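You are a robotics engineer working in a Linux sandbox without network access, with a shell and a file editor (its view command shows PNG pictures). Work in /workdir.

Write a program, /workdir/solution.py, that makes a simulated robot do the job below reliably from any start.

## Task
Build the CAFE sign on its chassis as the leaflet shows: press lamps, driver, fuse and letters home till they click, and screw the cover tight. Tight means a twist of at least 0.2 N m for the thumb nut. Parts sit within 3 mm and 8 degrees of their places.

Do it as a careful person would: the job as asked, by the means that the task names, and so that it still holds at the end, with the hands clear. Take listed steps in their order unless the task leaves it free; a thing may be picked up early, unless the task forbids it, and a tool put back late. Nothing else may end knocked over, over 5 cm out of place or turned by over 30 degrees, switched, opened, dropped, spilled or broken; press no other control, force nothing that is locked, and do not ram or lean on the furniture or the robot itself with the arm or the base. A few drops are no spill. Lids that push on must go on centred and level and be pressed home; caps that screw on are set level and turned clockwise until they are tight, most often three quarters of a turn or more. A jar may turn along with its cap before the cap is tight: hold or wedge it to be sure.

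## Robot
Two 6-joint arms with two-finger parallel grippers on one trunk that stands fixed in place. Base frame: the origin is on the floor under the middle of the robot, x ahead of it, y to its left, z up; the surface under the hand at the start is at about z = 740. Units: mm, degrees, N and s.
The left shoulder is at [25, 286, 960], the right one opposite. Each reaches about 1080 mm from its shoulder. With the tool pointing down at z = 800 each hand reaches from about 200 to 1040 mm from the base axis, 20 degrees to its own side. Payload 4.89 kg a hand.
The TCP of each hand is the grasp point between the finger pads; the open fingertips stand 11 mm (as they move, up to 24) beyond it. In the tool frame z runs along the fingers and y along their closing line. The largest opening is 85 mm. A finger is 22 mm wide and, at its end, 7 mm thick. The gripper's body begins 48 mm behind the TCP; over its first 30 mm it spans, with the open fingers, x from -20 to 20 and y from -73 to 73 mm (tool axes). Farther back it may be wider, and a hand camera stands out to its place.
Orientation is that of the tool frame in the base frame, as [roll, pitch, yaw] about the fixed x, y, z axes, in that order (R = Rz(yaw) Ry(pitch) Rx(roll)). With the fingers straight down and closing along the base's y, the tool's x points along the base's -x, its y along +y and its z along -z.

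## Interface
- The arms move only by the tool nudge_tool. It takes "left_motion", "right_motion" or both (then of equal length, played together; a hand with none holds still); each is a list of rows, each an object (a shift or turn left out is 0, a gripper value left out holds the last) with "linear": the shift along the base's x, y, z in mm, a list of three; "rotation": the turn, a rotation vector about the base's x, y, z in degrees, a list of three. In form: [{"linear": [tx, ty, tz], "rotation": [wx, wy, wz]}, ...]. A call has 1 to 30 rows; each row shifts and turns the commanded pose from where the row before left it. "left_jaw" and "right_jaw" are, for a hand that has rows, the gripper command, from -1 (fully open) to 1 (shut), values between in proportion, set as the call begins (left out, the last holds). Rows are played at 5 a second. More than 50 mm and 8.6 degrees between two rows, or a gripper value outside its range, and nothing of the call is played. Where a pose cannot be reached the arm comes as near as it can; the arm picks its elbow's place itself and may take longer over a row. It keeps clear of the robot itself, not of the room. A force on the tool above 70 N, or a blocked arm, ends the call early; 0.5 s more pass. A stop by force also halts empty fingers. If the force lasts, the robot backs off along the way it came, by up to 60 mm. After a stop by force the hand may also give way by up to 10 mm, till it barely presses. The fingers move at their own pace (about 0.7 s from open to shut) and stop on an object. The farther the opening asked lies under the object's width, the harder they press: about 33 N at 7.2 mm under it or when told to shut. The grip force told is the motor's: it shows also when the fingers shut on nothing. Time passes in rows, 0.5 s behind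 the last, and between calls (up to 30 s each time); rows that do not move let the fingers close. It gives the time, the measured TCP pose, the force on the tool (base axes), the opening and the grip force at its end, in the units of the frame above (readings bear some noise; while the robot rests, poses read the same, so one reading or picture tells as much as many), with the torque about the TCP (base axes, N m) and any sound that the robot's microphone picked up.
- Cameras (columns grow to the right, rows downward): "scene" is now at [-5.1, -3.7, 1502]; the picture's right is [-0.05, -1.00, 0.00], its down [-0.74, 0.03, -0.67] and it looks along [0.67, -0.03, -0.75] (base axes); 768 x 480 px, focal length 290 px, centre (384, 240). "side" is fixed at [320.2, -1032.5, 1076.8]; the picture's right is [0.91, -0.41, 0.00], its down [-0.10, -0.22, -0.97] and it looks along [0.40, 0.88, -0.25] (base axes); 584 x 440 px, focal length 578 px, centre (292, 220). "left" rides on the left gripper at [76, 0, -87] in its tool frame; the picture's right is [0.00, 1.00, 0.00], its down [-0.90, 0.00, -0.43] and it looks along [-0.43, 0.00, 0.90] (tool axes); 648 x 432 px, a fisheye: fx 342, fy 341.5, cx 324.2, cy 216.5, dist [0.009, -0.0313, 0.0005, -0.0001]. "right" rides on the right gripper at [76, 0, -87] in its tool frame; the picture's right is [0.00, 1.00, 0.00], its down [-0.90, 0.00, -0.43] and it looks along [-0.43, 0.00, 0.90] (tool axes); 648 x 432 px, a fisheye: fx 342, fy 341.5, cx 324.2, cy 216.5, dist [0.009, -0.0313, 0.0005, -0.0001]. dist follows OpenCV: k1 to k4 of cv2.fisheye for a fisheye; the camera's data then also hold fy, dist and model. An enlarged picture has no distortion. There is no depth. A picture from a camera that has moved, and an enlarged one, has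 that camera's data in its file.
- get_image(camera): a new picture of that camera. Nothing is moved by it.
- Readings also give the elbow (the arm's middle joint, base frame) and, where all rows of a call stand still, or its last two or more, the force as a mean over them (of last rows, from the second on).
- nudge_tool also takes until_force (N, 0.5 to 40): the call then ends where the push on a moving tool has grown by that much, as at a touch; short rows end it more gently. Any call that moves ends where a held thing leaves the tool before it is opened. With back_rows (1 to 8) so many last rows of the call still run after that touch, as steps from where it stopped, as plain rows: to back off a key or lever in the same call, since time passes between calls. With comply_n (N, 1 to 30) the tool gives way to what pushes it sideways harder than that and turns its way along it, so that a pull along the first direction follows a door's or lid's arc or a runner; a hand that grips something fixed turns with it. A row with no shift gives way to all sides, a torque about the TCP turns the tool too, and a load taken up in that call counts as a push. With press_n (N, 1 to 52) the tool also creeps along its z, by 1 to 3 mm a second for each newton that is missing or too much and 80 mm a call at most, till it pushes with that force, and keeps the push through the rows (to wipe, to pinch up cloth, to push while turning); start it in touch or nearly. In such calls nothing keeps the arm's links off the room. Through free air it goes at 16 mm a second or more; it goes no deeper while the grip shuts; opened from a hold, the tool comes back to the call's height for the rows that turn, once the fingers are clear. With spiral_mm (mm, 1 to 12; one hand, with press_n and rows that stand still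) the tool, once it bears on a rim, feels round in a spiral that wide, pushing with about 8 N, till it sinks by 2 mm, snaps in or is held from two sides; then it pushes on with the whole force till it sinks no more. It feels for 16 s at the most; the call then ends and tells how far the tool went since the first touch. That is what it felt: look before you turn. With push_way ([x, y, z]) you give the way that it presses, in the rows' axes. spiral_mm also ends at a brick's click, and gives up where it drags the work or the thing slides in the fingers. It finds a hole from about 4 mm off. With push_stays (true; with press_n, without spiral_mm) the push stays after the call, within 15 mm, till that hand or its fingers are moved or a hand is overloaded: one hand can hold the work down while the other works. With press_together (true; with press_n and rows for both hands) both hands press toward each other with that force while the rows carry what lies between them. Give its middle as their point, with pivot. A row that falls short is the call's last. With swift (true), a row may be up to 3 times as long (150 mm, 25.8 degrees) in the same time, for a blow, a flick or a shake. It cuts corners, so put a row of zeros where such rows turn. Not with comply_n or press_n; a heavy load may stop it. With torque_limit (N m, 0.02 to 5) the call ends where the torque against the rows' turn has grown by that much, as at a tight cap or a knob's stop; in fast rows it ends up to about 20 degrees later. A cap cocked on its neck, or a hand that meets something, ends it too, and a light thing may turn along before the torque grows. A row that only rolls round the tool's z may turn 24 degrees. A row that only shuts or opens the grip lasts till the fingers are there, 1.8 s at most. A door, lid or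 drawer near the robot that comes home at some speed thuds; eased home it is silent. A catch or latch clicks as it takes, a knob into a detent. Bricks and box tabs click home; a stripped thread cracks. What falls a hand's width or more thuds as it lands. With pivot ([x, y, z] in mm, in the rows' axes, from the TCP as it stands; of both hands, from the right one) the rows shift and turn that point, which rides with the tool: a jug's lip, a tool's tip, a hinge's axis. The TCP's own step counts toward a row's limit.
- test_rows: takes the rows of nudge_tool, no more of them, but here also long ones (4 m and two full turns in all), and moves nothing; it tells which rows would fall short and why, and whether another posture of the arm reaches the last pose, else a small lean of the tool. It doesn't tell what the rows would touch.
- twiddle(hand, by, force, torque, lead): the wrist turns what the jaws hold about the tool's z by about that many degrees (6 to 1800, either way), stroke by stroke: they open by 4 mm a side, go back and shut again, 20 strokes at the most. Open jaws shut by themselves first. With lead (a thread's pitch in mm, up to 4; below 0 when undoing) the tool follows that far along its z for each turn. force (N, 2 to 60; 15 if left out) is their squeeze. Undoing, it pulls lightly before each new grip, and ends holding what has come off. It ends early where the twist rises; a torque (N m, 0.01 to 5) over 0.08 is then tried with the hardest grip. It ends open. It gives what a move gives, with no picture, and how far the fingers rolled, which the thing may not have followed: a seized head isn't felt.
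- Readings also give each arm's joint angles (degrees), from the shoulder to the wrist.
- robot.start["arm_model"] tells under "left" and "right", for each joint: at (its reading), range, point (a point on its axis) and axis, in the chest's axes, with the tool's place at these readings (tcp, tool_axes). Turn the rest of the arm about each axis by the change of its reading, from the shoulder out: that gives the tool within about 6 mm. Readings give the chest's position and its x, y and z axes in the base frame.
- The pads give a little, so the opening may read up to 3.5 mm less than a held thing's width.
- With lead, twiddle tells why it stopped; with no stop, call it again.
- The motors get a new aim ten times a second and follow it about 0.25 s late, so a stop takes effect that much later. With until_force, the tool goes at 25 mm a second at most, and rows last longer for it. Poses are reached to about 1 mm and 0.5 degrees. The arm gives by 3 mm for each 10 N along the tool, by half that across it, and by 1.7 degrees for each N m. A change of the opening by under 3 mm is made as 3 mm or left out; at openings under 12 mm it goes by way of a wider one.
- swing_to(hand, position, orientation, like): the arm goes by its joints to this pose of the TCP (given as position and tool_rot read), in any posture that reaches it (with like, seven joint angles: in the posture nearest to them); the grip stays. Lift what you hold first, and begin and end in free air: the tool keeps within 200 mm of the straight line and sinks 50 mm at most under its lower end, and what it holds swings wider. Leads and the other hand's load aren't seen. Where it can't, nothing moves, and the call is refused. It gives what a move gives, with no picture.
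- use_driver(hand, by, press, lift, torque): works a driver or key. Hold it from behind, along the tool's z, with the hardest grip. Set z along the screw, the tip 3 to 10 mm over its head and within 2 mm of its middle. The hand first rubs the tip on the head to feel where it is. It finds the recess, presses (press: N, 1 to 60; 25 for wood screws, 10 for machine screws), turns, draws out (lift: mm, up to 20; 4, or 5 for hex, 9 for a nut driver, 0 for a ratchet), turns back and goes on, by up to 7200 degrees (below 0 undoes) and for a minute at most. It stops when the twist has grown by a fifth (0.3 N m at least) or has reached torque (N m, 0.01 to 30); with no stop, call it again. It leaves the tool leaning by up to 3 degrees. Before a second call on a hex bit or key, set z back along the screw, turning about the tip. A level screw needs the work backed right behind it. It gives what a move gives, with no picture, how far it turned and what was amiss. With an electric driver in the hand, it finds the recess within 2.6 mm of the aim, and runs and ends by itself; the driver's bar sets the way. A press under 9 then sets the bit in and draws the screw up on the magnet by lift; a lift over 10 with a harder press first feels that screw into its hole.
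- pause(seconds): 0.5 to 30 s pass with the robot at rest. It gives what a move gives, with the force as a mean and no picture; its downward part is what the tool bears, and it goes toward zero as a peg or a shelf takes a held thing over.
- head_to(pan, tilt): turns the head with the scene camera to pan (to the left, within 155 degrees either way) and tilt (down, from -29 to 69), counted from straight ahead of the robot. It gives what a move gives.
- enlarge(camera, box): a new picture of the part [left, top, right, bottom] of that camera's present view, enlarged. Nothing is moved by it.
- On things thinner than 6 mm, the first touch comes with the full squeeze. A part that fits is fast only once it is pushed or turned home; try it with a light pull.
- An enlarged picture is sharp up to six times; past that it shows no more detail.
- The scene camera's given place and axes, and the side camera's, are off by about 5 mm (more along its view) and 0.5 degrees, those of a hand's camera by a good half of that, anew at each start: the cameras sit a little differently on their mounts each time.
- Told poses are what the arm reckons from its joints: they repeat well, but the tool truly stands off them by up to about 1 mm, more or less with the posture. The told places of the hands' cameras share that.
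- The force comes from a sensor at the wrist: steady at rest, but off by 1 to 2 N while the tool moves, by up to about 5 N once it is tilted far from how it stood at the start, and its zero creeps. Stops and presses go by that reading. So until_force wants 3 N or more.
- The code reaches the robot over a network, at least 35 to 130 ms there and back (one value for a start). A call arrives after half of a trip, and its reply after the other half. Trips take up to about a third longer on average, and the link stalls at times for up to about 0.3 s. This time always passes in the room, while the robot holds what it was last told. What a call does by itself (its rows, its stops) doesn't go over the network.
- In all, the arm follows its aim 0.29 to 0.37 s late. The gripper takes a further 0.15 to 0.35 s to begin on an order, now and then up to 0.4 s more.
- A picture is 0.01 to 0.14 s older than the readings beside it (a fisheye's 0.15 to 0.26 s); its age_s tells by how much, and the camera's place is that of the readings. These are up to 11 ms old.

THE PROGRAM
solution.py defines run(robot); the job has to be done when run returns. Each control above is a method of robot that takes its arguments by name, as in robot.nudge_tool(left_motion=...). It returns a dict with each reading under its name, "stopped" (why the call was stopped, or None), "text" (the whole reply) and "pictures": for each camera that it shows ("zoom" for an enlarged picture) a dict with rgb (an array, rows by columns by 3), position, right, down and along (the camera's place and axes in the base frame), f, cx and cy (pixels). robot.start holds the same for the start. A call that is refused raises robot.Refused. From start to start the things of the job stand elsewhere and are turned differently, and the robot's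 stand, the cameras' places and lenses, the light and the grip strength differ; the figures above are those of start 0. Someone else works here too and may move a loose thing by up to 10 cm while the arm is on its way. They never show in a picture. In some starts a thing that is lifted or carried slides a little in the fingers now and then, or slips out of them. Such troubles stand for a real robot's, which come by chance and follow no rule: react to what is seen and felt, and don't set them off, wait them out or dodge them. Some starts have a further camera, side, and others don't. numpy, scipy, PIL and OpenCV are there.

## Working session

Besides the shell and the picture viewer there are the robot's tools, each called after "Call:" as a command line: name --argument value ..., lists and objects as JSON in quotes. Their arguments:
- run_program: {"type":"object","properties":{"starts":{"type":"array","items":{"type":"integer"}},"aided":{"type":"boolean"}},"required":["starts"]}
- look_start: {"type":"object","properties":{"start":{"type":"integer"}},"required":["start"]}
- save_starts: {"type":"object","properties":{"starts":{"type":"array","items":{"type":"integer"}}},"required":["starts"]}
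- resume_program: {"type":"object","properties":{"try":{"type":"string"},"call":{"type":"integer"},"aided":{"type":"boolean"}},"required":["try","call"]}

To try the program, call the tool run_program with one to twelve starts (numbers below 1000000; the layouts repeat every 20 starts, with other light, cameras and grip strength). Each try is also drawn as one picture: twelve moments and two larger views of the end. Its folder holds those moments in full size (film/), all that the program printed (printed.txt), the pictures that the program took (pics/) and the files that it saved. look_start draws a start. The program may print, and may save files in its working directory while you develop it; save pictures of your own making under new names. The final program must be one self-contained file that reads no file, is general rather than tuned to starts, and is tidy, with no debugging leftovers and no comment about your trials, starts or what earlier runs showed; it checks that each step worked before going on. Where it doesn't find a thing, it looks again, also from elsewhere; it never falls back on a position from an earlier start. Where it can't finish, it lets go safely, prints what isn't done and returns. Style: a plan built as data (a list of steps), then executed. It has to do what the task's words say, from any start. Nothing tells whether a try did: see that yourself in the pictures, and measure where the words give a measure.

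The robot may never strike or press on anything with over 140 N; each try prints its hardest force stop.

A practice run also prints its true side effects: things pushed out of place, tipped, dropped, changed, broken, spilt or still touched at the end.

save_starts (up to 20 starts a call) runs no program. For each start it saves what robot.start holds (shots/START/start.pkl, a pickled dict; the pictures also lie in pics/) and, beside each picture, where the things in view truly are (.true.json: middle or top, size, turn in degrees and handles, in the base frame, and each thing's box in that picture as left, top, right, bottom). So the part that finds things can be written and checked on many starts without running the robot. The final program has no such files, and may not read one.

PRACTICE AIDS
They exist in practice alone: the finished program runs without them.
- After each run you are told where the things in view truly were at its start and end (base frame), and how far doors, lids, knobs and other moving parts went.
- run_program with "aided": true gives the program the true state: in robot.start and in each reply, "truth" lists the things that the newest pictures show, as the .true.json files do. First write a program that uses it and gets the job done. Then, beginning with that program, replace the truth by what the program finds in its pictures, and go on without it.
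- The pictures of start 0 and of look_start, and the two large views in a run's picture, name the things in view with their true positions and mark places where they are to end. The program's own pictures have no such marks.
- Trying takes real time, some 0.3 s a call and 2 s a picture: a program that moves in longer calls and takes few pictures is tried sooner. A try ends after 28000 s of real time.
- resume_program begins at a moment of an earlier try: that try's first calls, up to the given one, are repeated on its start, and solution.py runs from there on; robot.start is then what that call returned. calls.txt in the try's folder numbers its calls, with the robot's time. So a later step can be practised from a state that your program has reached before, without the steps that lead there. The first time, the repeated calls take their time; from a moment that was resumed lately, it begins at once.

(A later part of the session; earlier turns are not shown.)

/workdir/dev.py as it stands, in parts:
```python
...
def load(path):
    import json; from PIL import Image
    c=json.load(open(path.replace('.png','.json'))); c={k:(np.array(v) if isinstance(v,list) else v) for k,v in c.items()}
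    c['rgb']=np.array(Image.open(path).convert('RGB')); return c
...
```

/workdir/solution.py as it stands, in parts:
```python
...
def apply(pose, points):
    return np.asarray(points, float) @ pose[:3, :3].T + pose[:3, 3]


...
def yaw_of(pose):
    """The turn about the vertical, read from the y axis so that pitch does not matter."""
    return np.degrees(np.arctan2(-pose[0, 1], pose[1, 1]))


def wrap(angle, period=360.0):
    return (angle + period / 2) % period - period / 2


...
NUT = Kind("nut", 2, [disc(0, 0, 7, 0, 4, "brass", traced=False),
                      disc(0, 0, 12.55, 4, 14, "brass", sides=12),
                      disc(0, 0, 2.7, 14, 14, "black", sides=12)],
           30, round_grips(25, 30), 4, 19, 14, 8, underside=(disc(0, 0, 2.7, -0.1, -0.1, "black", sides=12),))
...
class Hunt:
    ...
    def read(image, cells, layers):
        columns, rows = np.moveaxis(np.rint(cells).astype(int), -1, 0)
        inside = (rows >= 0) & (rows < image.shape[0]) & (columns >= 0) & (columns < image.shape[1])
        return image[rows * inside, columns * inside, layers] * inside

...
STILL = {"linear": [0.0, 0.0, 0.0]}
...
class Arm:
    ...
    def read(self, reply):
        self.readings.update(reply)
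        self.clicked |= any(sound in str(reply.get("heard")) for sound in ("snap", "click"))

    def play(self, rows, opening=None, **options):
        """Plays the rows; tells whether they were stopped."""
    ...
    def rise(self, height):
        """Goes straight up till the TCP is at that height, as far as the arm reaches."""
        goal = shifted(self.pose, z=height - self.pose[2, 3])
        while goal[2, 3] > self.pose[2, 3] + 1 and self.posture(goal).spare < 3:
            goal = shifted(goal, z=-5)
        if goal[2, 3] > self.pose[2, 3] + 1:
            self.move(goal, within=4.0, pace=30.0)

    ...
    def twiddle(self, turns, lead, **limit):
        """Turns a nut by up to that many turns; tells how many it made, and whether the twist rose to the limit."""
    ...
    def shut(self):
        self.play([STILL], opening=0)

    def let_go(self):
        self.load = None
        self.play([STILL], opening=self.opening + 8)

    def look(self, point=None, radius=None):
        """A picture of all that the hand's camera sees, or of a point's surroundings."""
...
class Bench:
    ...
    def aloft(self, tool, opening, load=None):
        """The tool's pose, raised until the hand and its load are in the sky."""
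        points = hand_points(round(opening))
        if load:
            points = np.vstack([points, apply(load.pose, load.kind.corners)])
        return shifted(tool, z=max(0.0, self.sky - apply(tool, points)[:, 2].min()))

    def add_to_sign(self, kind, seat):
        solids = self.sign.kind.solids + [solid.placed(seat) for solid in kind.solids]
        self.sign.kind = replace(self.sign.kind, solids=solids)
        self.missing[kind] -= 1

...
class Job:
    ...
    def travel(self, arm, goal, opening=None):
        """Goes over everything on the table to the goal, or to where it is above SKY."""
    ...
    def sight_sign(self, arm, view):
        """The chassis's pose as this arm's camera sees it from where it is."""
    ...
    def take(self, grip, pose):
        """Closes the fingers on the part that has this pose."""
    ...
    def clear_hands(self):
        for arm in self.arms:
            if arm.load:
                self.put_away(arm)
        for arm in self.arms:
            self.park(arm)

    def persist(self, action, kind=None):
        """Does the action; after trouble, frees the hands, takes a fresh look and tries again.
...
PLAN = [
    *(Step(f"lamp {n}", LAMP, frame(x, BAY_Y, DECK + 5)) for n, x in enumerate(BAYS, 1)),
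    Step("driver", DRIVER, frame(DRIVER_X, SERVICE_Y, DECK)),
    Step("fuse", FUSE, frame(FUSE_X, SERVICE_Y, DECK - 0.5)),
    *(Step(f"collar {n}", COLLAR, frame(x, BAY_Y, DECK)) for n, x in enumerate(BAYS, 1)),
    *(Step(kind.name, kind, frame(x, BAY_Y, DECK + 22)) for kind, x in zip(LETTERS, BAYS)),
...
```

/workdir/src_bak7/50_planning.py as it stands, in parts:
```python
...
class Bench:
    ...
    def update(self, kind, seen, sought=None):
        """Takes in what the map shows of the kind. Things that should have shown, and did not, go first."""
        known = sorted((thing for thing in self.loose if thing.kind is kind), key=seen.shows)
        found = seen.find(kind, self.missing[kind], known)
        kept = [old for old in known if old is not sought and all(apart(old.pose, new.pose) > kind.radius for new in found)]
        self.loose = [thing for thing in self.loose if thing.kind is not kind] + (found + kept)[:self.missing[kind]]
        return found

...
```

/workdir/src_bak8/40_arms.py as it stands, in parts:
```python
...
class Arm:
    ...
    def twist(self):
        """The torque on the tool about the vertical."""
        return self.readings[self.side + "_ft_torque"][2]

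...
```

```bash
cd /workdir && sed -n 1160,1256p final_v1.py && sed -n 265,277p final_v1.py && ls shots | head -30 && cat > devsrc/nutcheck.py <<'E'


def run(robot):
    import pickle
    base = pickle.load(open('/workdir/shots/0/start.pkl', 'rb'))
    readings = dict(robot.start)
    readings['arm_model'] = base['arm_model']
    readings.setdefault('chest position', base['chest position'])
    pics = {}
    for side in ('left', 'right'):
        r = robot.get_image(camera=side)
        pics[side] = r['pictures'][side]
        readings.update({k: v for k, v in r.items() if k != 'pictures'})
    readings['pictures'] = pics

    class Wrap:
        start = readings
        def __getattr__(self, name):
            return getattr(robot, name)
    job = Job(Wrap())
    bench = job.bench
    for step in PLAN:
        bench.add_to_sign(step.kind, step.seat)
    job.persist(job.prepare)
    print('sign', bench.sign.pose[:3, 3].round(1), round(yaw_of(bench.sign.pose), 1))
    for step in PLAN[-2:]:
        pose = bench.sign.pose @ step.seat
        options = bench.options(NUT, pose, but=bench.sign)
        grip = options[0][1]
        arm = grip.arm
        job.travel(arm, pose @ grip.hold, opening=grip.opening)
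        pose = job.sight_sign(arm, arm.look()) @ step.seat
        arm.look(apply(pose, NUT.middle), 40)
        job.take(grip, pose)
        arm.load = None
        arm.play([STILL] * 3)
        t0, y0 = arm.readings[arm.side + '_ft_torque'][2], yaw_of(arm.pose)
        out = []
        for _ in range(40):
            arm.play([{"rotation": [0, 0, -0.6]}, STILL, STILL])
            t = arm.readings[arm.side + '_ft_torque'][2] - t0
            out.append((round(wrap(y0 - yaw_of(arm.pose)), 1), round(t, 3)))
            if abs(t) > 0.4:
                break
        print(step.name, arm.side, 'opening', arm.opening, 'deg, N m:', [(float(a), float(b)) for a, b in out])
        arm.let_go()
        arm.rise(bench.aloft(arm.pose, arm.opening)[2, 3])
    job.clear_hands()
E
cat final_v1.py devsrc/nutcheck.py > solution.py
```

```text
class Bench:
    """What is known to stand on the table, and the ways to get at it."""

    def __init__(self, arms):
        self.arms = arms
        self.room = None
        self.sign = Thing(CHASSIS, np.eye(4))
        self.loose = []
        self.missing = {kind: kind.count for kind in PARTS}

    @property
    def sky(self):
        """SKY, or more if a part stands on end."""
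        return max([SKY] + [2 * thing.middle[2] - TABLE + 15 for thing in self.loose])

    def aloft(self, tool, opening, load=None):
        """The tool's pose, raised until the hand and its load are in the sky."""
        points = hand_points(round(opening))
        if load:
            points = np.vstack([points, apply(load.pose, load.kind.corners)])
        return shifted(tool, z=max(0.0, self.sky - apply(tool, points)[:, 2].min()))

    def add_to_sign(self, kind, seat):
        solids = self.sign.kind.solids + [solid.placed(seat) for solid in kind.solids]
        self.sign.kind = replace(self.sign.kind, solids=solids)
        self.missing[kind] -= 1

    def obstacles(self, near, reach, but=None):
        body = [(thing.kind.bulk, thing.pose) for thing in self.loose
                if thing is not but and apart(thing.pose, near) < reach + thing.kind.radius]
        if but is not self.sign and apart(self.sign.pose, near) < reach + self.sign.kind.radius:
            body += [(solid, pose) for solid, pose in self.sign.body if solid.z1 - solid.z0 > 2]
        return body

    def headroom(self, arm, tool, opening):
        """How far the arm stays from the wall and the leaflet, and its wrist from the things on the table."""
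        points, joints = apply(tool, hand_points(round(opening))), arm.posture(tool).joints
        gaps = [self.room.wall - max(points[:, 1].max(), joints[:, 1].max() + 55), joints[:, 2].min() - SKY - 45]
        for solid, pose in self.room.leaflet:
            back = inverse(pose)
            gaps += [solid.distance(apply(back, points)).min(), solid.distance(apply(back, joints)).min() - 60]
        return min(gaps)

    def effort(self, grip, pose, but=None, caution=0):
        """How awkward the grip is on a part with that pose; infinite if it can't be done."""
        arm, tool, opening = grip.arm, pose @ grip.hold, grip.opening
        postures = [arm.posture(shifted(tool, z=rise)) for rise in (0, SKY - pose[2, 3])]
        spare, roll = min(p.spare for p in postures), max(abs(p.roll) for p in postures)
        if spare < 7 or roll > 165:
            return np.inf
        points = apply(tool, np.vstack([hand_points(opening), hand_points(grip.width + 4)]))
        gap = min(self.headroom(arm, tool, opening) - 3, 12.0 if points[:, 2].min() > TABLE + 2 else 0.0)
        points = points[points[:, 2] < self.sky]
        obstacles = self.obstacles(pose, 120, but)
        for where in {id(at): at for _, at in obstacles}.values():
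            local = apply(inverse(where), points)
            for solid in (solid for solid, at in obstacles if at is where):
                gap = min(gap, solid.distance(local[local[:, 2] < solid.z1 + 12]).min(initial=np.inf))
        if gap < 1.0:
            return np.inf
        strain = abs(grip.tilt) / 8 + abs(grip.cant) / 4 + max(0, 35 - spare) / 12 + (roll / 130) ** 2
        return strain + (12 - gap) ** 2 / 20 + caution / gap ** 2

    def options(self, kind, pose, tilts=(0,), but=None, **manner):
        """The possible grips with their efforts, the easiest first."""
        grips = [Grip(arm, kind, turn, tilt, **manner) for arm in self.arms for turn in kind.grips for tilt in tilts]
        rated = [(self.effort(grip, pose, but), grip) for grip in grips]
        return sorted((pair for pair in rated if pair[0] < np.inf), key=lambda pair: pair[0])

    def picks(self, thing):
        """The ways to take the thing off the table; awkward ones only if there are no others."""
        manners = [{}, {"play": 6}]
        if thing.kind.height - 12 > min(thing.kind.grips.values()) * np.sin(np.radians(CANT)):
            manners += [{"cant": CANT}, {"cant": -CANT}]
        for index, manner in enumerate(manners):
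            if found := self.options(thing.kind, thing.pose, TILTS + (-45, 45) * bool(index), thing, **manner):
                return found
        return []

    def route(self, kind, seat):
        """The best next leg for getting a loose part of the kind into the seat."""
        fits = self.options(kind, self.sign.pose @ seat, play=8)
        things = [thing for thing in self.loose if thing.kind is kind]
        if not fits or not things:
            raise Trouble(f"no {kind.name} is in sight" if fits else "no hand reaches the seat")
        routes = []
        for thing in things:
            for effort, grip in self.options(kind, thing.pose, but=thing):
                routes += [Route(thing, grip, seat @ frame(yaw=fit.turn - grip.turn), True, effort + fitting)
                           for fitting, fit in fits
                           if fit.arm is grip.arm and (fit.turn - grip.turn) % max(kind.period, 1) == 0]
        if min((route.cost for route in routes), default=np.inf) > 5:
            routes += [route for thing in things for route in self.detours(thing, fits)]
        if not routes:
            raise Trouble(f"no hand can take the {kind.name}")
        return min(routes, key=lambda route: route.cost)

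LAMP = Kind("lamp", 4, [box(0, 0, 27.4, 23.4, 0, 9.3, "green", bevel=0.8),
                        box(0, 0, 28, 24, 9.3, 13.3, "white", bevel=0.8),
                        disc(0, 0, 6.9, 13.3, 14.2, "lemon"), disc(0, 0, 2, 14.2, 16, "lemon", sides=4, traced=False)],
            180, square_grips(24, 28), 3.5, 13, 7.5, 20, clicks=True)
NUT = Kind("nut", 2, [disc(0, 0, 7, 0, 4, "brass", traced=False),
                      disc(0, 0, 12.55, 4, 14, "brass", sides=12),
                      disc(0, 0, 2.7, 14, 14, "black", sides=12)],
           30, round_grips(25, 30), 4, 19, 14, 8, underside=(disc(0, 0, 2.7, -0.1, -0.1, "black", sides=12),))
FUSE = Kind("fuse", 1, [disc(0, 0, 7, 0, 6, traced=False), disc(0, 0, 7, 6, 23, "red", bevel=0.8)],
            0, round_grips(14, 30), 11, 14, 8, 18, clicks=True)
HOLDER = Kind("fuse holder", 1, [disc(0, 0, 10.5, 0, 8, "black")], 0,
              {turn: 21 for turn in (0, 30, 150, 180, 210, 330)}, 2.5, 0, 0, 0)
PARTS = (COVER, *LETTERS, COLLAR, DRIVER, LAMP, NUT, FUSE)
0
1
10
11
12
13
14
15
16
17
18
19
2
3
4
5
6
7
8
9
```

Call:
resume_program --try "025_start916" --call 380

```text
start 916: the program ran to its end; ended at 958 s after 74 calls; force stops 0; side effects: none; picture: runs/026_start916/film.png
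truly, at the start (base frame, mm): sign chassis middle [741.0, -1.0, 772.0], turned -91.0 degrees; driver cover middle [600.0, 380.0, 754.0], turned 90.0 degrees; letter collar middle [685.0, 241.0, 754.0], turned -177.0 degrees; letter collar middle [604.0, 133.0, 754.0], turned -96.0 degrees; letter collar middle [862.0, 269.0, 754.0], turned -73.0 degrees; letter collar middle [792.0, 387.0, 754.0], turned 45.0 degrees; lamp module middle [614.0, -114.0, 748.0], turned 178.0 degrees; letter face middle [717.0, -449.0, 750.0], turned 169.0 degrees; lamp module middle [523.0, 222.0, 748.0], turned 46.0 degrees; letter face middle [870.0, -129.0, 750.0], turned -130.0 degrees; lamp module middle [627.0, -159.0, 748.0], turned 22.0 degrees; letter face middle [652.0, -316.0, 750.0], turned 18.0 degrees; lamp module middle [855.0, 131.0, 748.0], turned 91.0 degrees; letter face middle [788.0, -232.0, 750.0], turned 29.0 degrees; lamp driver middle [548.0, -169.0, 749.0], turned 58.0 degrees; fuse cartridge middle [607.0, 40.0, 751.0], turned -62.0 degrees
truly, at the end (base frame, mm): sign chassis middle [741.0, 1.0, 772.0], turned -92.0 degrees; driver cover middle [700.0, 2.0, 776.0], turned -91.0 degrees; letter collar middle [775.0, 108.0, 776.0], turned 89.0 degrees; letter collar middle [773.0, 36.0, 776.0], turned 179.0 degrees; letter collar middle [771.0, -36.0, 776.0], turned 178.0 degrees; letter collar middle [769.0, -108.0, 776.0], turned -92.0 degrees; lamp module middle [771.0, -36.0, 775.0], turned -92.0 degrees; letter face middle [774.0, 108.0, 794.0], turned -92.0 degrees; lamp module middle [774.0, 108.0, 775.0], turned -91.0 degrees; letter face middle [773.0, 36.0, 794.0], turned -92.0 degrees; lamp module middle [769.0, -108.0, 775.0], turned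 88.0 degrees; letter face middle [771.0, -36.0, 794.0], turned -92.0 degrees; lamp module middle [773.0, 36.0, 775.0], turned 89.0 degrees; letter face middle [769.0, -108.0, 794.0], turned -92.0 degrees; lamp driver middle [700.0, 18.0, 772.0], turned -91.0 degrees; fuse cartridge middle [699.0, -27.0, 773.0], turned -123.0 degrees
sign [740.7   1.  740. ] -91.6
nut 1 right opening 24.3 deg, N m: [(0.2, 0.07), (0.9, 0.27), (1.5, 0.18), (1.7, 0.11), (2.5, 0.23), (3.1, 0.26), (3.7, 0.29), (4.3, 0.33), (4.9, 0.32), (5.5, 0.31), (6.0, 0.37), (6.6, 0.33), (7.1, 0.33), (7.6, 0.25), (8.2, 0.37), (8.8, 0.33), (9.4, 0.43)]
nut 2 left opening 24.0 deg, N m: [(0.3, 0.03), (1.1, -0.06), (1.3, -0.01), (1.9, 0.1), (2.4, 0.1), (2.9, 0.26), (3.3, 0.28), (4.1, 0.34), (4.6, 0.27), (5.2, 0.33), (5.9, 0.45)]
```

```bash
cd /workdir && python3 - <<'E'
s=open('devsrc/nutcheck.py').read()
old=s[s.index("        t0, y0 ="):s.index("        print(step.name")]
new='''        def twist(n):
            values = []
            for _ in range(n):
                arm.play([STILL])
                values.append(arm.readings[arm.side + '_ft_torque'][2])
            return np.mean(values), np.std(values)
        (t0, sd), y0 = twist(20), yaw_of(arm.pose)
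        print('zero', round(t0, 3), 'sd', round(sd, 3))
        out = []
        for _ in range(10):
            arm.play([{"rotation": [0, 0, -1.0]}, STILL, STILL])
            t = twist(8)[0] - t0
            out.append((round(wrap(y0 - yaw_of(arm.pose)), 1), round(t, 2)))
            if abs(t) > 0.42:
                break
'''
open('devsrc/nutcheck.py','w').write(s.replace(old,new))
E
cat final_v1.py devsrc/nutcheck.py > solution.py
```

```text
(no output)
```

Call:
resume_program --try "025_start916" --call 380

```text
start 916: the program ran to its end; ended at 1124 s after 267 calls; force stops 0; side effects: none; picture: runs/027_start916/film.png
truly, at the start (base frame, mm): sign chassis middle [741.0, -1.0, 772.0], turned -91.0 degrees; driver cover middle [600.0, 380.0, 754.0], turned 90.0 degrees; letter collar middle [685.0, 241.0, 754.0], turned -177.0 degrees; letter collar middle [604.0, 133.0, 754.0], turned -96.0 degrees; letter collar middle [862.0, 269.0, 754.0], turned -73.0 degrees; letter collar middle [792.0, 387.0, 754.0], turned 45.0 degrees; lamp module middle [614.0, -114.0, 748.0], turned 178.0 degrees; letter face middle [717.0, -449.0, 750.0], turned 169.0 degrees; lamp module middle [523.0, 222.0, 748.0], turned 46.0 degrees; letter face middle [870.0, -129.0, 750.0], turned -130.0 degrees; lamp module middle [627.0, -159.0, 748.0], turned 22.0 degrees; letter face middle [652.0, -316.0, 750.0], turned 18.0 degrees; lamp module middle [855.0, 131.0, 748.0], turned 91.0 degrees; letter face middle [788.0, -232.0, 750.0], turned 29.0 degrees; lamp driver middle [548.0, -169.0, 749.0], turned 58.0 degrees; fuse cartridge middle [607.0, 40.0, 751.0], turned -62.0 degrees
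truly, at the end (base frame, mm): sign chassis middle [740.0, 1.0, 772.0], turned -92.0 degrees; driver cover middle [700.0, 2.0, 776.0], turned -91.0 degrees; letter collar middle [775.0, 108.0, 776.0], turned 89.0 degrees; letter collar middle [773.0, 36.0, 776.0], turned 179.0 degrees; letter collar middle [770.0, -35.0, 776.0], turned 178.0 degrees; letter collar middle [769.0, -107.0, 776.0], turned -92.0 degrees; letter face middle [774.0, 108.0, 794.0], turned -92.0 degrees; letter face middle [772.0, 36.0, 794.0], turned -92.0 degrees; letter face middle [770.0, -36.0, 794.0], turned -92.0 degrees; letter face middle [768.0, -108.0, 794.0], turned -92.0 degrees; thumb nut middle [701.0, 54.0, 797.0], turned -2.0 degrees; thumb nut middle [698.0, -50.0, 797.0], turned -107.0 degrees
sign [740.6   1.  740. ] -91.6
zero 0.046 sd 0.031
nut 1 right opening 24.3 deg, N m: [(0.9, 0.01), (1.9, 0.11), (3.0, 0.09), (3.8, 0.1), (4.8, 0.12), (5.8, 0.13), (6.7, 0.13), (7.8, 0.13), (8.7, 0.14), (9.8, 0.14)]
zero -0.107 sd 0.049
nut 2 left opening 24.0 deg, N m: [(1.0, 0.08), (1.9, 0.17), (2.8, 0.2), (3.6, 0.24), (4.7, 0.24), (5.7, 0.27), (6.7, 0.27), (7.5, 0.24), (8.8, 0.27), (9.5, 0.27)]
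```

Call:
resume_program --try "025_start906" --call 495

```text
start 906: the program ran to its end; ended at 1424 s after 267 calls; force stops 0; side effects: none; picture: runs/028_start906/film.png
truly, at the start (base frame, mm): sign chassis middle [880.0, 15.0, 772.0], turned -82.0 degrees; driver cover middle [622.0, 363.0, 754.0], turned 87.0 degrees; letter collar middle [934.0, 514.0, 754.0], turned -78.0 degrees; letter collar middle [763.0, 431.0, 754.0], turned 71.0 degrees; letter collar middle [654.0, 95.0, 754.0], turned 89.0 degrees; letter collar middle [659.0, 190.0, 754.0], turned -108.0 degrees; lamp module middle [712.0, 300.0, 748.0], turned 30.0 degrees; letter face middle [892.0, -328.0, 750.0], turned -38.0 degrees; lamp module middle [748.0, -38.0, 748.0], turned 77.0 degrees; letter face middle [712.0, -161.0, 750.0], turned 85.0 degrees; lamp module middle [738.0, 118.0, 748.0], turned -169.0 degrees; letter face middle [741.0, -323.0, 750.0], turned 90.0 degrees; lamp module middle [687.0, -25.0, 748.0], turned -46.0 degrees; letter face middle [987.0, -241.0, 750.0], turned 85.0 degrees; lamp driver middle [702.0, -240.0, 749.0], turned 129.0 degrees; fuse cartridge middle [972.0, -376.0, 751.0], turned 41.0 degrees
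truly, at the end (base frame, mm): sign chassis middle [841.0, -7.0, 772.0], turned -84.0 degrees; driver cover middle [800.0, -11.0, 776.0], turned -84.0 degrees; letter collar middle [860.0, 104.0, 776.0], turned -174.0 degrees; letter collar middle [883.0, -111.0, 776.0], turned 96.0 degrees; letter collar middle [876.0, -40.0, 776.0], turned -174.0 degrees; letter collar middle [868.0, 32.0, 776.0], turned -174.0 degrees; lamp module middle [868.0, 32.0, 775.0], turned -83.0 degrees; letter face middle [860.0, 104.0, 794.0], turned -84.0 degrees; lamp module middle [883.0, -111.0, 775.0], turned 96.0 degrees; letter face middle [868.0, 32.0, 794.0], turned -84.0 degrees; lamp module middle [876.0, -39.0, 775.0], turned -84.0 degrees; letter face middle [875.0, -40.0, 794.0], turned -84.0 degrees; lamp module middle [860.0, 104.0, 775.0], turned -83.0 degrees; letter face middle [883.0, -111.0, 794.0], turned -84.0 degrees; lamp driver middle [798.0, 5.0, 772.0], turned -84.0 degrees; fuse cartridge middle [803.0, -40.0, 773.0], turned 17.0 degrees
sign [841.1  -6.9 740. ] -83.9
zero -0.07 sd 0.052
nut 1 left opening 24.0 deg, N m: [(1.1, -0.03), (1.9, -0.01), (3.1, -0.04), (4.0, -0.05), (5.2, -0.04), (6.0, -0.08), (7.3, -0.04), (7.8, 0.01), (8.8, 0.05), (9.8, 0.16)]
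zero 0.138 sd 0.039
nut 2 right opening 25.6 deg, N m: [(0.8, -0.0), (1.7, 0.01), (2.9, 0.01), (3.7, 0.01), (4.9, 0.02), (5.6, 0.01), (6.9, 0.02), (7.6, 0.01), (8.9, -0.02), (9.6, 0.03)]
```

Call:
resume_program --try "025_start901" --call 452

```text
start 901: the program ran to its end; ended at 1293 s after 266 calls; force stops 0; side effects: none; picture: runs/029_start901/film.png
truly, at the start (base frame, mm): sign chassis middle [824.0, -50.0, 772.0], turned 116.0 degrees; driver cover middle [675.0, 303.0, 754.0], turned 110.0 degrees; letter collar middle [771.0, 258.0, 754.0], turned -74.0 degrees; letter collar middle [921.0, 170.0, 754.0], turned -157.0 degrees; letter collar middle [767.0, 424.0, 754.0], turned -107.0 degrees; letter collar middle [904.0, 284.0, 754.0], turned -142.0 degrees; lamp module middle [766.0, 181.0, 748.0], turned 72.0 degrees; letter face middle [890.0, -415.0, 750.0], turned -114.0 degrees; lamp module middle [584.0, 47.0, 748.0], turned -75.0 degrees; letter face middle [663.0, -462.0, 750.0], turned 128.0 degrees; lamp module middle [650.0, -87.0, 748.0], turned 88.0 degrees; letter face middle [611.0, -195.0, 750.0], turned -42.0 degrees; lamp module middle [590.0, -125.0, 748.0], turned 6.0 degrees; letter face middle [778.0, -296.0, 750.0], turned 21.0 degrees; lamp driver middle [676.0, -356.0, 749.0], turned -107.0 degrees; fuse cartridge middle [597.0, -364.0, 751.0], turned 25.0 degrees
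truly, at the end (base frame, mm): sign chassis middle [824.0, -49.0, 772.0], turned 117.0 degrees; driver cover middle [861.0, -30.0, 776.0], turned 117.0 degrees; letter collar middle [845.0, -159.0, 776.0], turned -154.0 degrees; letter collar middle [749.0, 34.0, 776.0], turned 117.0 degrees; letter collar middle [813.0, -94.0, 776.0], turned 116.0 degrees; letter collar middle [781.0, -30.0, 776.0], turned 116.0 degrees; lamp module middle [781.0, -30.0, 775.0], turned -63.0 degrees; letter face middle [845.0, -159.0, 794.0], turned 116.0 degrees; lamp module middle [813.0, -95.0, 775.0], turned 117.0 degrees; letter face middle [813.0, -95.0, 794.0], turned 116.0 degrees; lamp module middle [845.0, -159.0, 775.0], turned -63.0 degrees; letter face middle [780.0, -30.0, 794.0], turned 116.0 degrees; lamp module middle [749.0, 34.0, 775.0], turned -63.0 degrees; letter face middle [748.0, 34.0, 794.0], turned 117.0 degrees; lamp driver middle [868.0, -45.0, 772.0], turned 117.0 degrees; fuse cartridge middle [848.0, -4.0, 773.0], turned -39.0 degrees
sign [824.1 -49.  740. ] 116.4
zero 0.108 sd 0.048
nut 1 right opening 25.9 deg, N m: [(1.0, -0.01), (2.0, 0.02), (3.1, -0.0), (4.2, 0.02), (5.0, 0.0), (6.1, -0.03), (7.1, -0.01), (8.0, 0.01), (9.2, -0.02), (10.1, -0.03)]
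zero 0.001 sd 0.045
nut 2 left opening 25.6 deg, N m: [(0.7, 0.05), (1.7, -0.01), (2.7, -0.0), (3.8, -0.02), (4.9, -0.02), (5.9, -0.09), (7.1, -0.05), (7.7, -0.07), (8.8, -0.06), (10.0, -0.1)]
```

```bash
cd /workdir; python3 - <<'E'
s=open('devsrc/nutcheck.py').read()
old=s[s.index("        arm.look(apply(pose, NUT.middle), 40)"):s.index("        arm.let_go()")]
new='''        def twist(n):
            values = []
            for _ in range(n):
                arm.play([STILL])
                values.append(arm.readings[arm.side + '_ft_torque'][2])
            return round(float(np.mean(values)), 3), round(float(np.std(values)), 3)

        def nut():
            r = robot.get_image(camera=arm.side)
            found = [t for t in r.get('truth', []) if 'nut' in str(t)]
            return found
        print(step.name, arm.side, 'free', twist(20))
        print(nut())
        r = robot.enlarge(camera=arm.side, box=[224, 200, 424, 400])
        print([t for t in r.get('truth', []) if 'nut' in str(t)])
        print([t.get('name') for t in r.get('truth', [])])
        print(robot.pause(seconds=3)['text'])
        job.take(grip, pose)
        arm.load = None
        print(nut())
        print('held', arm.opening, twist(20))
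        print(robot.pause(seconds=3)['text'])
        break
'''
open('devsrc/nutcheck2.py','w').write(s.replace(old,new))
E
cat final_v1.py devsrc/nutcheck2.py > solution.py
```

```text
(no output)
```

Call:
resume_program --try "025_start901" --call 452 --aided true

```text
start 901: the program ran to its end; ended at 1113 s after 80 calls; force stops 0; side effects: gs cover is still touched; gs nut is still touched; picture: runs/030_start901/film.png
truly, at the start (base frame, mm): sign chassis middle [824.0, -50.0, 772.0], turned 116.0 degrees; driver cover middle [675.0, 303.0, 754.0], turned 110.0 degrees; letter collar middle [771.0, 258.0, 754.0], turned -74.0 degrees; letter collar middle [921.0, 170.0, 754.0], turned -157.0 degrees; letter collar middle [767.0, 424.0, 754.0], turned -107.0 degrees; letter collar middle [904.0, 284.0, 754.0], turned -142.0 degrees; lamp module middle [766.0, 181.0, 748.0], turned 72.0 degrees; letter face middle [890.0, -415.0, 750.0], turned -114.0 degrees; lamp module middle [584.0, 47.0, 748.0], turned -75.0 degrees; letter face middle [663.0, -462.0, 750.0], turned 128.0 degrees; lamp module middle [650.0, -87.0, 748.0], turned 88.0 degrees; letter face middle [611.0, -195.0, 750.0], turned -42.0 degrees; lamp module middle [590.0, -125.0, 748.0], turned 6.0 degrees; letter face middle [778.0, -296.0, 750.0], turned 21.0 degrees; lamp driver middle [676.0, -356.0, 749.0], turned -107.0 degrees; fuse cartridge middle [597.0, -364.0, 751.0], turned 25.0 degrees
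truly, at the end (base frame, mm): sign chassis middle [370.0, -374.0, 1055.0], turned 115.0 degrees; driver cover middle [383.0, -344.0, 1082.0], turned 116.0 degrees; letter collar middle [391.0, -472.0, 1106.0], turned -118.0 degrees; letter collar middle [319.0, -319.0, 971.0], turned 115.0 degrees; letter collar middle [367.0, -421.0, 1061.0], turned 115.0 degrees; letter collar middle [343.0, -370.0, 1016.0], turned 115.0 degrees; letter face middle [375.0, -471.0, 1115.0], turned 115.0 degrees; letter face middle [351.0, -420.0, 1070.0], turned 115.0 degrees; letter face middle [327.0, -369.0, 1026.0], turned 115.0 degrees; letter face middle [303.0, -318.0, 981.0], turned 115.0 degrees; thumb nut middle [382.0, -380.0, 1125.0], turned 143.0 degrees; thumb nut middle [347.0, -307.0, 1060.0], turned 47.0 degrees
38.0, 16.0, 797.0], 'size': [26.0, 26.0, 14.0], 'yaw': 11.0, 'tilt': 0, 'foot_top_z': [790.0, 804.0]}]
[{'name': 'thumb nut', 'centre': [884.0, -77.0, 797.0], 'size': [26.0, 26.0, 14.0], 'yaw': -159.0, 'tilt': 0, 'foot_top_z': [790.0, 804.0]}, {'name': 'thumb nut', 'centre': [838.0, 16.0, 797.0], 'size': [26.0, 26.0, 14.0], 'yaw': 11.0, 'tilt': 0, 'foot_top_z': [790.0, 804.0]}]
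['sign chassis', 'driver cover', 'letter collar', 'letter collar', 'letter collar', 'letter collar', 'letter face', 'letter face', 'letter face', 'letter face', 'thumb nut', 'thumb nut', 'cafe sign leaflet']
clock: 1079.0
left_position: [381.7, 380.8, 1150.0]
left_tool_rot: [179.8, -0.2, -179.8]
left_ft_force: [0.8, 0.1, 0.4]
left_mean force: [0.71, 0.11, 0.21]
left_ft_torque: [0.0, 0.15, -0.01]
left_gripper_width: 85.0
left_gripper_force: 0.1
left_joint angles: [-17.2, -26.9, 0.0, 109.1, 82.1, 90.3, -17.0]
left_elbow: [-122.0, 355.8, 1338.9]
right_position: [884.3, -77.2, 838.0]
right_tool_rot: [-179.9, -0.1, -153.6]
right_ft_force: [0.2, 0.4, 0.8]
right_mean force: [0.44, 0.44, 0.71]
right_ft_torque: [-0.07, 0.02, 0.02]
right_gripper_width: 38.9
right_gripper_force: 0.0
right_joint angles: [14.0, 67.6, 0.0, 28.4, 96.0, 90.1, -12.4]
right_elbow: [440.1, -318.0, 1122.2]
chest position: [-0.1, -0.1, 959.8]
chest axes: [[1.0, 0.0, 0.0], [0.0, 1.0, 0.0], [0.0, 0.0, 1.0]]
head pan, tilt: [-0.1, 45.0]
[{'name': 'thumb nut', 'centre': [884.0, -77.0, 797.0], 'size': [26.0, 26.0, 14.0], 'yaw': -159.0, 'tilt': 0, 'foot_top_z': [790.0, 804.0]}, {'name': 'thumb nut', 'centre': [838.0, 16.0, 797.0], 'size': [26.0, 26.0, 14.0], 'yaw': 11.0, 'tilt': 0, 'foot_top_z': [790.0, 804.0]}]
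held 25.6 (0.113, 0.04)
clock: 1104.6
left_position: [381.6, 380.8, 1150.0]
left_tool_rot: [179.8, -0.2, -179.8]
left_ft_force: [0.6, 0.0, 0.3]
left_mean force: [0.73, 0.11, 0.22]
left_ft_torque: [0.0, 0.11, -0.01]
left_gripper_width: 85.0
left_gripper_force: 0.2
left_joint angles: [-17.2, -26.9, 0.0, 109.1, 82.1, 90.3, -17.0]
left_elbow: [-122.0, 355.8, 1338.9]
right_position: [884.4, -77.5, 817.6]
right_tool_rot: [-179.9, -0.1, -153.4]
right_ft_force: [-1.2, -0.7, 0.9]
right_mean force: [0.0, -0.75, 0.72]
right_ft_torque: [0.28, 0.1, 0.08]
right_gripper_width: 25.6
right_gripper_force: 43.1
right_joint angles: [14.0, 68.4, 0.0, 30.0, 98.3, 90.1, -12.6]
right_elbow: [442.0, -318.0, 1117.1]
chest position: [-0.1, -0.1, 959.8]
chest axes: [[1.0, 0.0, 0.0], [0.0, 1.0, 0.0], [0.0, 0.0, 1.0]]
head pan, tilt: [-0.1, 45.0]
```

```bash
cd /workdir && python3 - <<'E'
s=open('devsrc/nutcheck.py').read()
old=s[s.index("        arm.look(apply(pose, NUT.middle), 40)"):s.index("        arm.let_go()")]
new='''        def twist(n):
            values = []
            for _ in range(n):
                arm.play([STILL])
                values.append(arm.readings[arm.side + '_ft_torque'][2])
            return float(np.mean(values))

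        def nut():
            truth = robot.get_image(camera=arm.side)['truth']
            found = min((t for t in truth if 'nut' in t['name']), key=lambda t: np.linalg.norm(t['centre'] - pose[:3, 3]))
            return found['yaw'], [t['yaw'] for t in truth if 'chassis' in t['name']][0]
        zero = twist(20)
        n0, c0 = nut()
        job.take(grip, pose)
        arm.load = None
        y0 = yaw_of(arm.pose)
        print(step.name, arm.side, 'zero %.3f nut %s hand %.1f opening %.1f' % (zero, n0, y0, arm.opening))
        for i in range(22):
            t = twist(8) - zero
            n, c = nut()
            print('  %.1f n%d c%d t%.2f w%.1f' % (wrap(y0 - yaw_of(arm.pose)), wrap(n0 - n), wrap(c0 - c), t, arm.opening), end='')
            if abs(t) > 0.4:
                break
            arm.play([{"rotation": [0, 0, -2.0]}, STILL, STILL])
        print()
'''
open('devsrc/nutcheck2.py','w').write(s.replace(old,new))
E
cat final_v1.py devsrc/nutcheck2.py > solution.py
```

```text
(no output)
```

Call:
resume_program --try "025_start901" --call 452 --aided true

```text
start 901: the program ran to its end; ended at 1501 s after 524 calls; force stops 0; side effects: none; picture: runs/031_start901/film.png
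truly, at the start (base frame, mm): sign chassis middle [824.0, -50.0, 772.0], turned 116.0 degrees; driver cover middle [675.0, 303.0, 754.0], turned 110.0 degrees; letter collar middle [771.0, 258.0, 754.0], turned -74.0 degrees; letter collar middle [921.0, 170.0, 754.0], turned -157.0 degrees; letter collar middle [767.0, 424.0, 754.0], turned -107.0 degrees; letter collar middle [904.0, 284.0, 754.0], turned -142.0 degrees; lamp module middle [766.0, 181.0, 748.0], turned 72.0 degrees; letter face middle [890.0, -415.0, 750.0], turned -114.0 degrees; lamp module middle [584.0, 47.0, 748.0], turned -75.0 degrees; letter face middle [663.0, -462.0, 750.0], turned 128.0 degrees; lamp module middle [650.0, -87.0, 748.0], turned 88.0 degrees; letter face middle [611.0, -195.0, 750.0], turned -42.0 degrees; lamp module middle [590.0, -125.0, 748.0], turned 6.0 degrees; letter face middle [778.0, -296.0, 750.0], turned 21.0 degrees; lamp driver middle [676.0, -356.0, 749.0], turned -107.0 degrees; fuse cartridge middle [597.0, -364.0, 751.0], turned 25.0 degrees
truly, at the end (base frame, mm): sign chassis middle [824.0, -49.0, 772.0], turned 116.0 degrees; driver cover middle [861.0, -30.0, 776.0], turned 117.0 degrees; letter collar middle [845.0, -159.0, 776.0], turned -154.0 degrees; letter collar middle [749.0, 34.0, 776.0], turned 116.0 degrees; letter collar middle [813.0, -95.0, 776.0], turned 116.0 degrees; letter collar middle [781.0, -31.0, 776.0], turned 116.0 degrees; letter face middle [844.0, -160.0, 794.0], turned 116.0 degrees; letter face middle [812.0, -95.0, 794.0], turned 116.0 degrees; letter face middle [780.0, -31.0, 794.0], turned 116.0 degrees; letter face middle [748.0, 34.0, 794.0], turned 116.0 degrees; thumb nut middle [884.0, -77.0, 797.0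], turned -172.0 degrees; thumb nut middle [838.0, 16.0, 797.0], turned -6.0 degrees
sign [824.  -49.1 740. ] 116.4
nut 1 right zero 0.019 nut -159.0 hand 26.6 opening 25.6
  -0.2 n0 c0 t0.09 w25.6  1.8 n2 c0 t0.11 w25.6  3.9 n4 c0 t0.10 w25.9  5.7 n4 c0 t0.09 w25.9  7.9 n5 c0 t0.06 w25.9  9.9 n5 c0 t0.04 w25.9  12.0 n5 c0 t-0.02 w25.9  14.1 n5 c0 t-0.01 w25.9  16.1 n5 c0 t-0.06 w25.9  18.2 n5 c0 t-0.05 w25.6  20.1 n4 c0 t-0.08 w25.6  22.2 n4 c0 t-0.10 w25.2  24.2 n2 c0 t-0.13 w24.8  26.2 n0 c0 t-0.15 w24.5  27.9 n0 c0 t-0.00 w24.1  29.8 n1 c0 t0.11 w24.1  31.7 n3 c0 t0.15 w24.1  33.7 n4 c0 t0.14 w24.1  35.8 n6 c0 t0.16 w24.1  37.6 n8 c0 t0.15 w24.1  39.8 n10 c0 t0.19 w24.5  41.7 n12 c0 t0.19 w24.5
nut 2 left zero -0.010 nut 11.0 hand -33.2 opening 25.9
  -0.1 n0 c0 t0.04 w25.9  1.9 n1 c0 t0.00 w25.9  4.0 n1 c0 t-0.01 w25.9  6.0 n1 c0 t-0.01 w25.9  8.1 n1 c0 t-0.04 w25.6  9.9 n1 c0 t-0.07 w25.6  12.1 n0 c0 t-0.11 w25.2  14.1 n-1 c0 t-0.12 w25.2  16.1 n-3 c0 t-0.19 w24.8  17.8 n-4 c0 t-0.09 w24.1  19.8 n-4 c0 t0.03 w24.1  21.7 n-2 c0 t0.09 w24.1  23.8 n0 c0 t0.11 w24.1  25.6 n1 c0 t0.12 w24.1  27.7 n3 c0 t0.11 w24.1  29.6 n5 c0 t0.16 w24.1  31.6 n7 c0 t0.18 w24.1  33.5 n9 c0 t0.17 w24.1  35.6 n11 c0 t0.18 w24.5  37.6 n12 c0 t0.23 w24.5  39.6 n14 c0 t0.23 w24.5  41.7 n16 c0 t0.23 w24.5
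```

```bash
cd /workdir
cat > devsrc/nutlab.py <<'E'


def lab(robot):
    import pickle
    base = pickle.load(open('/workdir/shots/0/start.pkl', 'rb'))
    readings = dict(robot.start)
    readings['arm_model'] = base['arm_model']
    readings.setdefault('chest position', base['chest position'])
    pics = {}
    for side in ('left', 'right'):
        r = robot.get_image(camera=side)
        pics[side] = r['pictures'][side]
        readings.update({k: v for k, v in r.items() if k != 'pictures'})
    readings['pictures'] = pics

    class Wrap:
        start = readings
        def __getattr__(self, name):
            return getattr(robot, name)
    job = Job(Wrap())
    for step in PLAN:
        job.bench.add_to_sign(step.kind, step.seat)
    job.persist(job.prepare)
    return job


def go_to_nut(job, step):
    bench = job.bench
    pose = bench.sign.pose @ step.seat
    grip = bench.options(NUT, pose, but=bench.sign)[0][1]
    job.travel(grip.arm, pose @ grip.hold, opening=grip.opening)
    return grip, job.sight_sign(grip.arm, grip.arm.look()) @ step.seat


def twist(arm, n):
    values = []
    for _ in range(n):
        arm.play([STILL])
        values.append(arm.readings[arm.side + '_ft_torque'][2])
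    return float(np.mean(values))


def nut_truth(arm, pose):
    truth = arm.robot.get_image(camera=arm.side)['truth']
    found = min((t for t in truth if 'nut' in t['name']), key=lambda t: np.linalg.norm(t['centre'] - pose[:3, 3]))
    return found['yaw'], [t['yaw'] for t in truth if 'chassis' in t['name']][0]
E
cat > devsrc/nutA.py <<'E'


def run(robot):
    job = lab(robot)
    for step in PLAN[-2:]:
        grip, pose = go_to_nut(job, step)
        arm = grip.arm
        n0, c0 = nut_truth(arm, pose)
        job.take(grip, pose)
        arm.load = None
        if step.name == 'nut 1':
            for torque in (0.3, 0.3, 0.4, 0.5, 0.6, 0.8):
                r = robot.twiddle(hand=arm.side, by=120, lead=0.8, torque=torque)
                arm.read(r)
                n, c = nut_truth(arm, pose)
                robot.pause(seconds=30)
                n2, c2 = nut_truth(arm, pose)
                print(torque, r['fingers rolled'], str(r['stopped'])[:40], r.get('heard'), 'n', wrap(n0 - n), wrap(n0 - n2), 'c', wrap(c0 - c), 'w', arm.opening, 'hand', round(yaw_of(arm.pose)))
        else:
            arm.play([STILL], opening=36)
            zero = twist(arm, 20)
            arm.play([{"rotation": [0, 0, 20]}] * 3)
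            arm.play([{"rotation": [0, 0, wrap(n0 - yaw_of(arm.pose), 30)]}])
            arm.shut()
            y0 = yaw_of(arm.pose)
            for i in range(22):
                t = twist(arm, 8) - zero
                n, c = nut_truth(arm, pose)
                print('  %.0f n%d c%d t%.2f w%.1f' % (wrap(y0 - yaw_of(arm.pose)), wrap(n0 - n), wrap(c0 - c), t, arm.opening), end='')
                if abs(t) > 0.9:
                    break
                arm.play([{"rotation": [0, 0, -5.0]}, STILL, STILL])
                if arm.readings.get('heard'):
                    print(arm.readings['heard'])
            print()
        arm.let_go()
        print('after', wrap(n0 - nut_truth(arm, pose)[0]))
        arm.rise(job.bench.aloft(arm.pose, arm.opening)[2, 3])
    job.clear_hands()
E
cat final_v1.py devsrc/nutlab.py devsrc/nutA.py > solution.py
```

```text
(no output)
```

Call:
resume_program --try "025_start901" --call 452 --aided true

```text
start 901: the program ran to its end; ended at 1576 s after 314 calls; force stops 0; side effects: none; picture: runs/032_start901/film.png
truly, at the start (base frame, mm): sign chassis middle [824.0, -50.0, 772.0], turned 116.0 degrees; driver cover middle [675.0, 303.0, 754.0], turned 110.0 degrees; letter collar middle [771.0, 258.0, 754.0], turned -74.0 degrees; letter collar middle [921.0, 170.0, 754.0], turned -157.0 degrees; letter collar middle [767.0, 424.0, 754.0], turned -107.0 degrees; letter collar middle [904.0, 284.0, 754.0], turned -142.0 degrees; lamp module middle [766.0, 181.0, 748.0], turned 72.0 degrees; letter face middle [890.0, -415.0, 750.0], turned -114.0 degrees; lamp module middle [584.0, 47.0, 748.0], turned -75.0 degrees; letter face middle [663.0, -462.0, 750.0], turned 128.0 degrees; lamp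 module middle [650.0, -87.0, 748.0], turned 88.0 degrees; letter face middle [611.0, -195.0, 750.0], turned -42.0 degrees; lamp module middle [590.0, -125.0, 748.0], turned 6.0 degrees; letter face middle [778.0, -296.0, 750.0], turned 21.0 degrees; lamp driver middle [676.0, -356.0, 749.0], turned -107.0 degrees; fuse cartridge middle [597.0, -364.0, 751.0], turned 25.0 degrees
truly, at the end (base frame, mm): sign chassis middle [824.0, -49.0, 772.0], turned 116.0 degrees; driver cover middle [861.0, -30.0, 776.0], turned 117.0 degrees; letter collar middle [844.0, -159.0, 776.0], turned -154.0 degrees; letter collar middle [748.0, 34.0, 776.0], turned 116.0 degrees; letter collar middle [812.0, -95.0, 776.0], turned 116.0 degrees; letter collar middle [780.0, -30.0, 776.0], turned 116.0 degrees; letter face middle [844.0, -159.0, 794.0], turned 116.0 degrees; letter face middle [812.0, -95.0, 794.0], turned 116.0 degrees; letter face middle [780.0, -30.0, 794.0], turned 116.0 degrees; letter face middle [748.0, 34.0, 794.0], turned 116.0 degrees; thumb nut middle [884.0, -77.0, 797.0], turned 178.0 degrees; thumb nut middle [837.0, 16.0, 797.0], turned -14.0 degrees
0.3 0.0 the twist at the wrist rose to the torqu None n 8.0 8.0 c 0.0 w 39.2 hand 26
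0.3 0.0 the twist at the wrist rose to the torqu None n 16.0 16.0 c 0.0 w 38.2 hand 27
0.4 0.0 the twist at the wrist rose to the torqu None n 20.0 20.0 c 0.0 w 36.0 hand 23
0.5 0.0 the twist at the wrist rose to the torqu None n 21.0 21.0 c 0.0 w 36.4 hand 20
0.6 120.0 None None n 22.0 22.0 c 0.0 w 36.4 hand -100
0.8 120.0 None None n 23.0 23.0 c 0.0 w 38.5 hand -99
after 23.0
  0 n-2 c0 t-0.11 w24.8  5 n-2 c0 t-0.04 w24.1  10 n1 c0 t0.14 w24.1  14 n6 c0 t0.17 w24.1  19 n10 c0 t0.18 w24.5  24 n15 c0 t0.24 w24.5  29 n19 c0 t0.31 w24.5  35 n20 c0 t0.26 w24.8  39 n21 c0 t0.18 w25.2  45 n22 c0 t0.15 w25.6  50 n22 c0 t0.05 w25.9  55 n22 c0 t-0.02 w25.9  60 n22 c0 t-0.08 w25.6  65 n21 c0 t-0.20 w25.2  70 n20 c0 t-0.19 w24.5  74 n21 c0 t0.25 w24.5  79 n22 c0 t0.29 w24.8  84 n23 c0 t0.23 w25.2  90 n23 c0 t0.20 w25.6  95 n24 c0 t0.10 w25.9  100 n24 c0 t0.05 w25.9  105 n24 c0 t-0.04 w25.6
after 24.0
```

```bash
cd /workdir
cat > devsrc/nutB.py <<'E'


def run(robot):
    job = lab(robot)
    for step in PLAN[-2:]:
        grip, pose = go_to_nut(job, step)
        arm = grip.arm
        n0, c0 = nut_truth(arm, pose)
        job.take(grip, pose)
        arm.load = None
        arm.play([STILL], opening=36)
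        zero = twist(arm, 20)
        print(step.name, 'zero %.2f' % zero)
        for rate, rows in ((3, 20), (6, 10), (12, 5), (24, 3), (24, 3)) if step.name == 'nut 1' else ((24, 3), (24, 3), (24, 3)):
            arm.play([{"rotation": [0, 0, 20]}] * 2 + [{"rotation": [0, 0, wrap(nut_truth(arm, pose)[0] - 40 - yaw_of(arm.pose), 30)]}])
            arm.shut()
            w, g, t = arm.opening, arm.readings[arm.side + '_gripper_force'], twist(arm, 4) - zero
            y0, clock = yaw_of(arm.pose), arm.readings['clock']
            arm.play([{"rotation": [0, 0, -rate]}] * rows)
            print('rate', rate, 'w', w, 'g', g, 't0 %.2f' % t, 'time %.1f' % (arm.readings['clock'] - clock), 'turn %.0f' % wrap(y0 - yaw_of(arm.pose)),
                  't %.2f' % (arm.readings[arm.side + '_ft_torque'][2] - zero), arm.readings.get('heard'), arm.readings['stopped'], end=' ')
            n, c = nut_truth(arm, pose)
            arm.play([STILL], opening=36)
            n2, c2 = nut_truth(arm, pose)
            print('n', wrap(n0 - n), wrap(n0 - n2), 'c', wrap(c0 - c))
            arm.play([{"rotation": [0, 0, (rate * rows - 40) / 2]}] * 2)
        arm.rise(job.bench.aloft(arm.pose, arm.opening)[2, 3])
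    job.clear_hands()
E
cat final_v1.py devsrc/nutlab.py devsrc/nutB.py > solution.py; ls runs/024_start800 | head; grep -ho "gripper_force[^,]*" runs/024_start800/*.txt | head -3; grep -h "shut\|grip" runs/024_start800/log*.txt 2>/dev/null | head -5
```

```text
calls.txt
film
film.png
fits.pkl
log.txt
pics
printed.txt
solution.py
state_115.gz
state_135.gz
```

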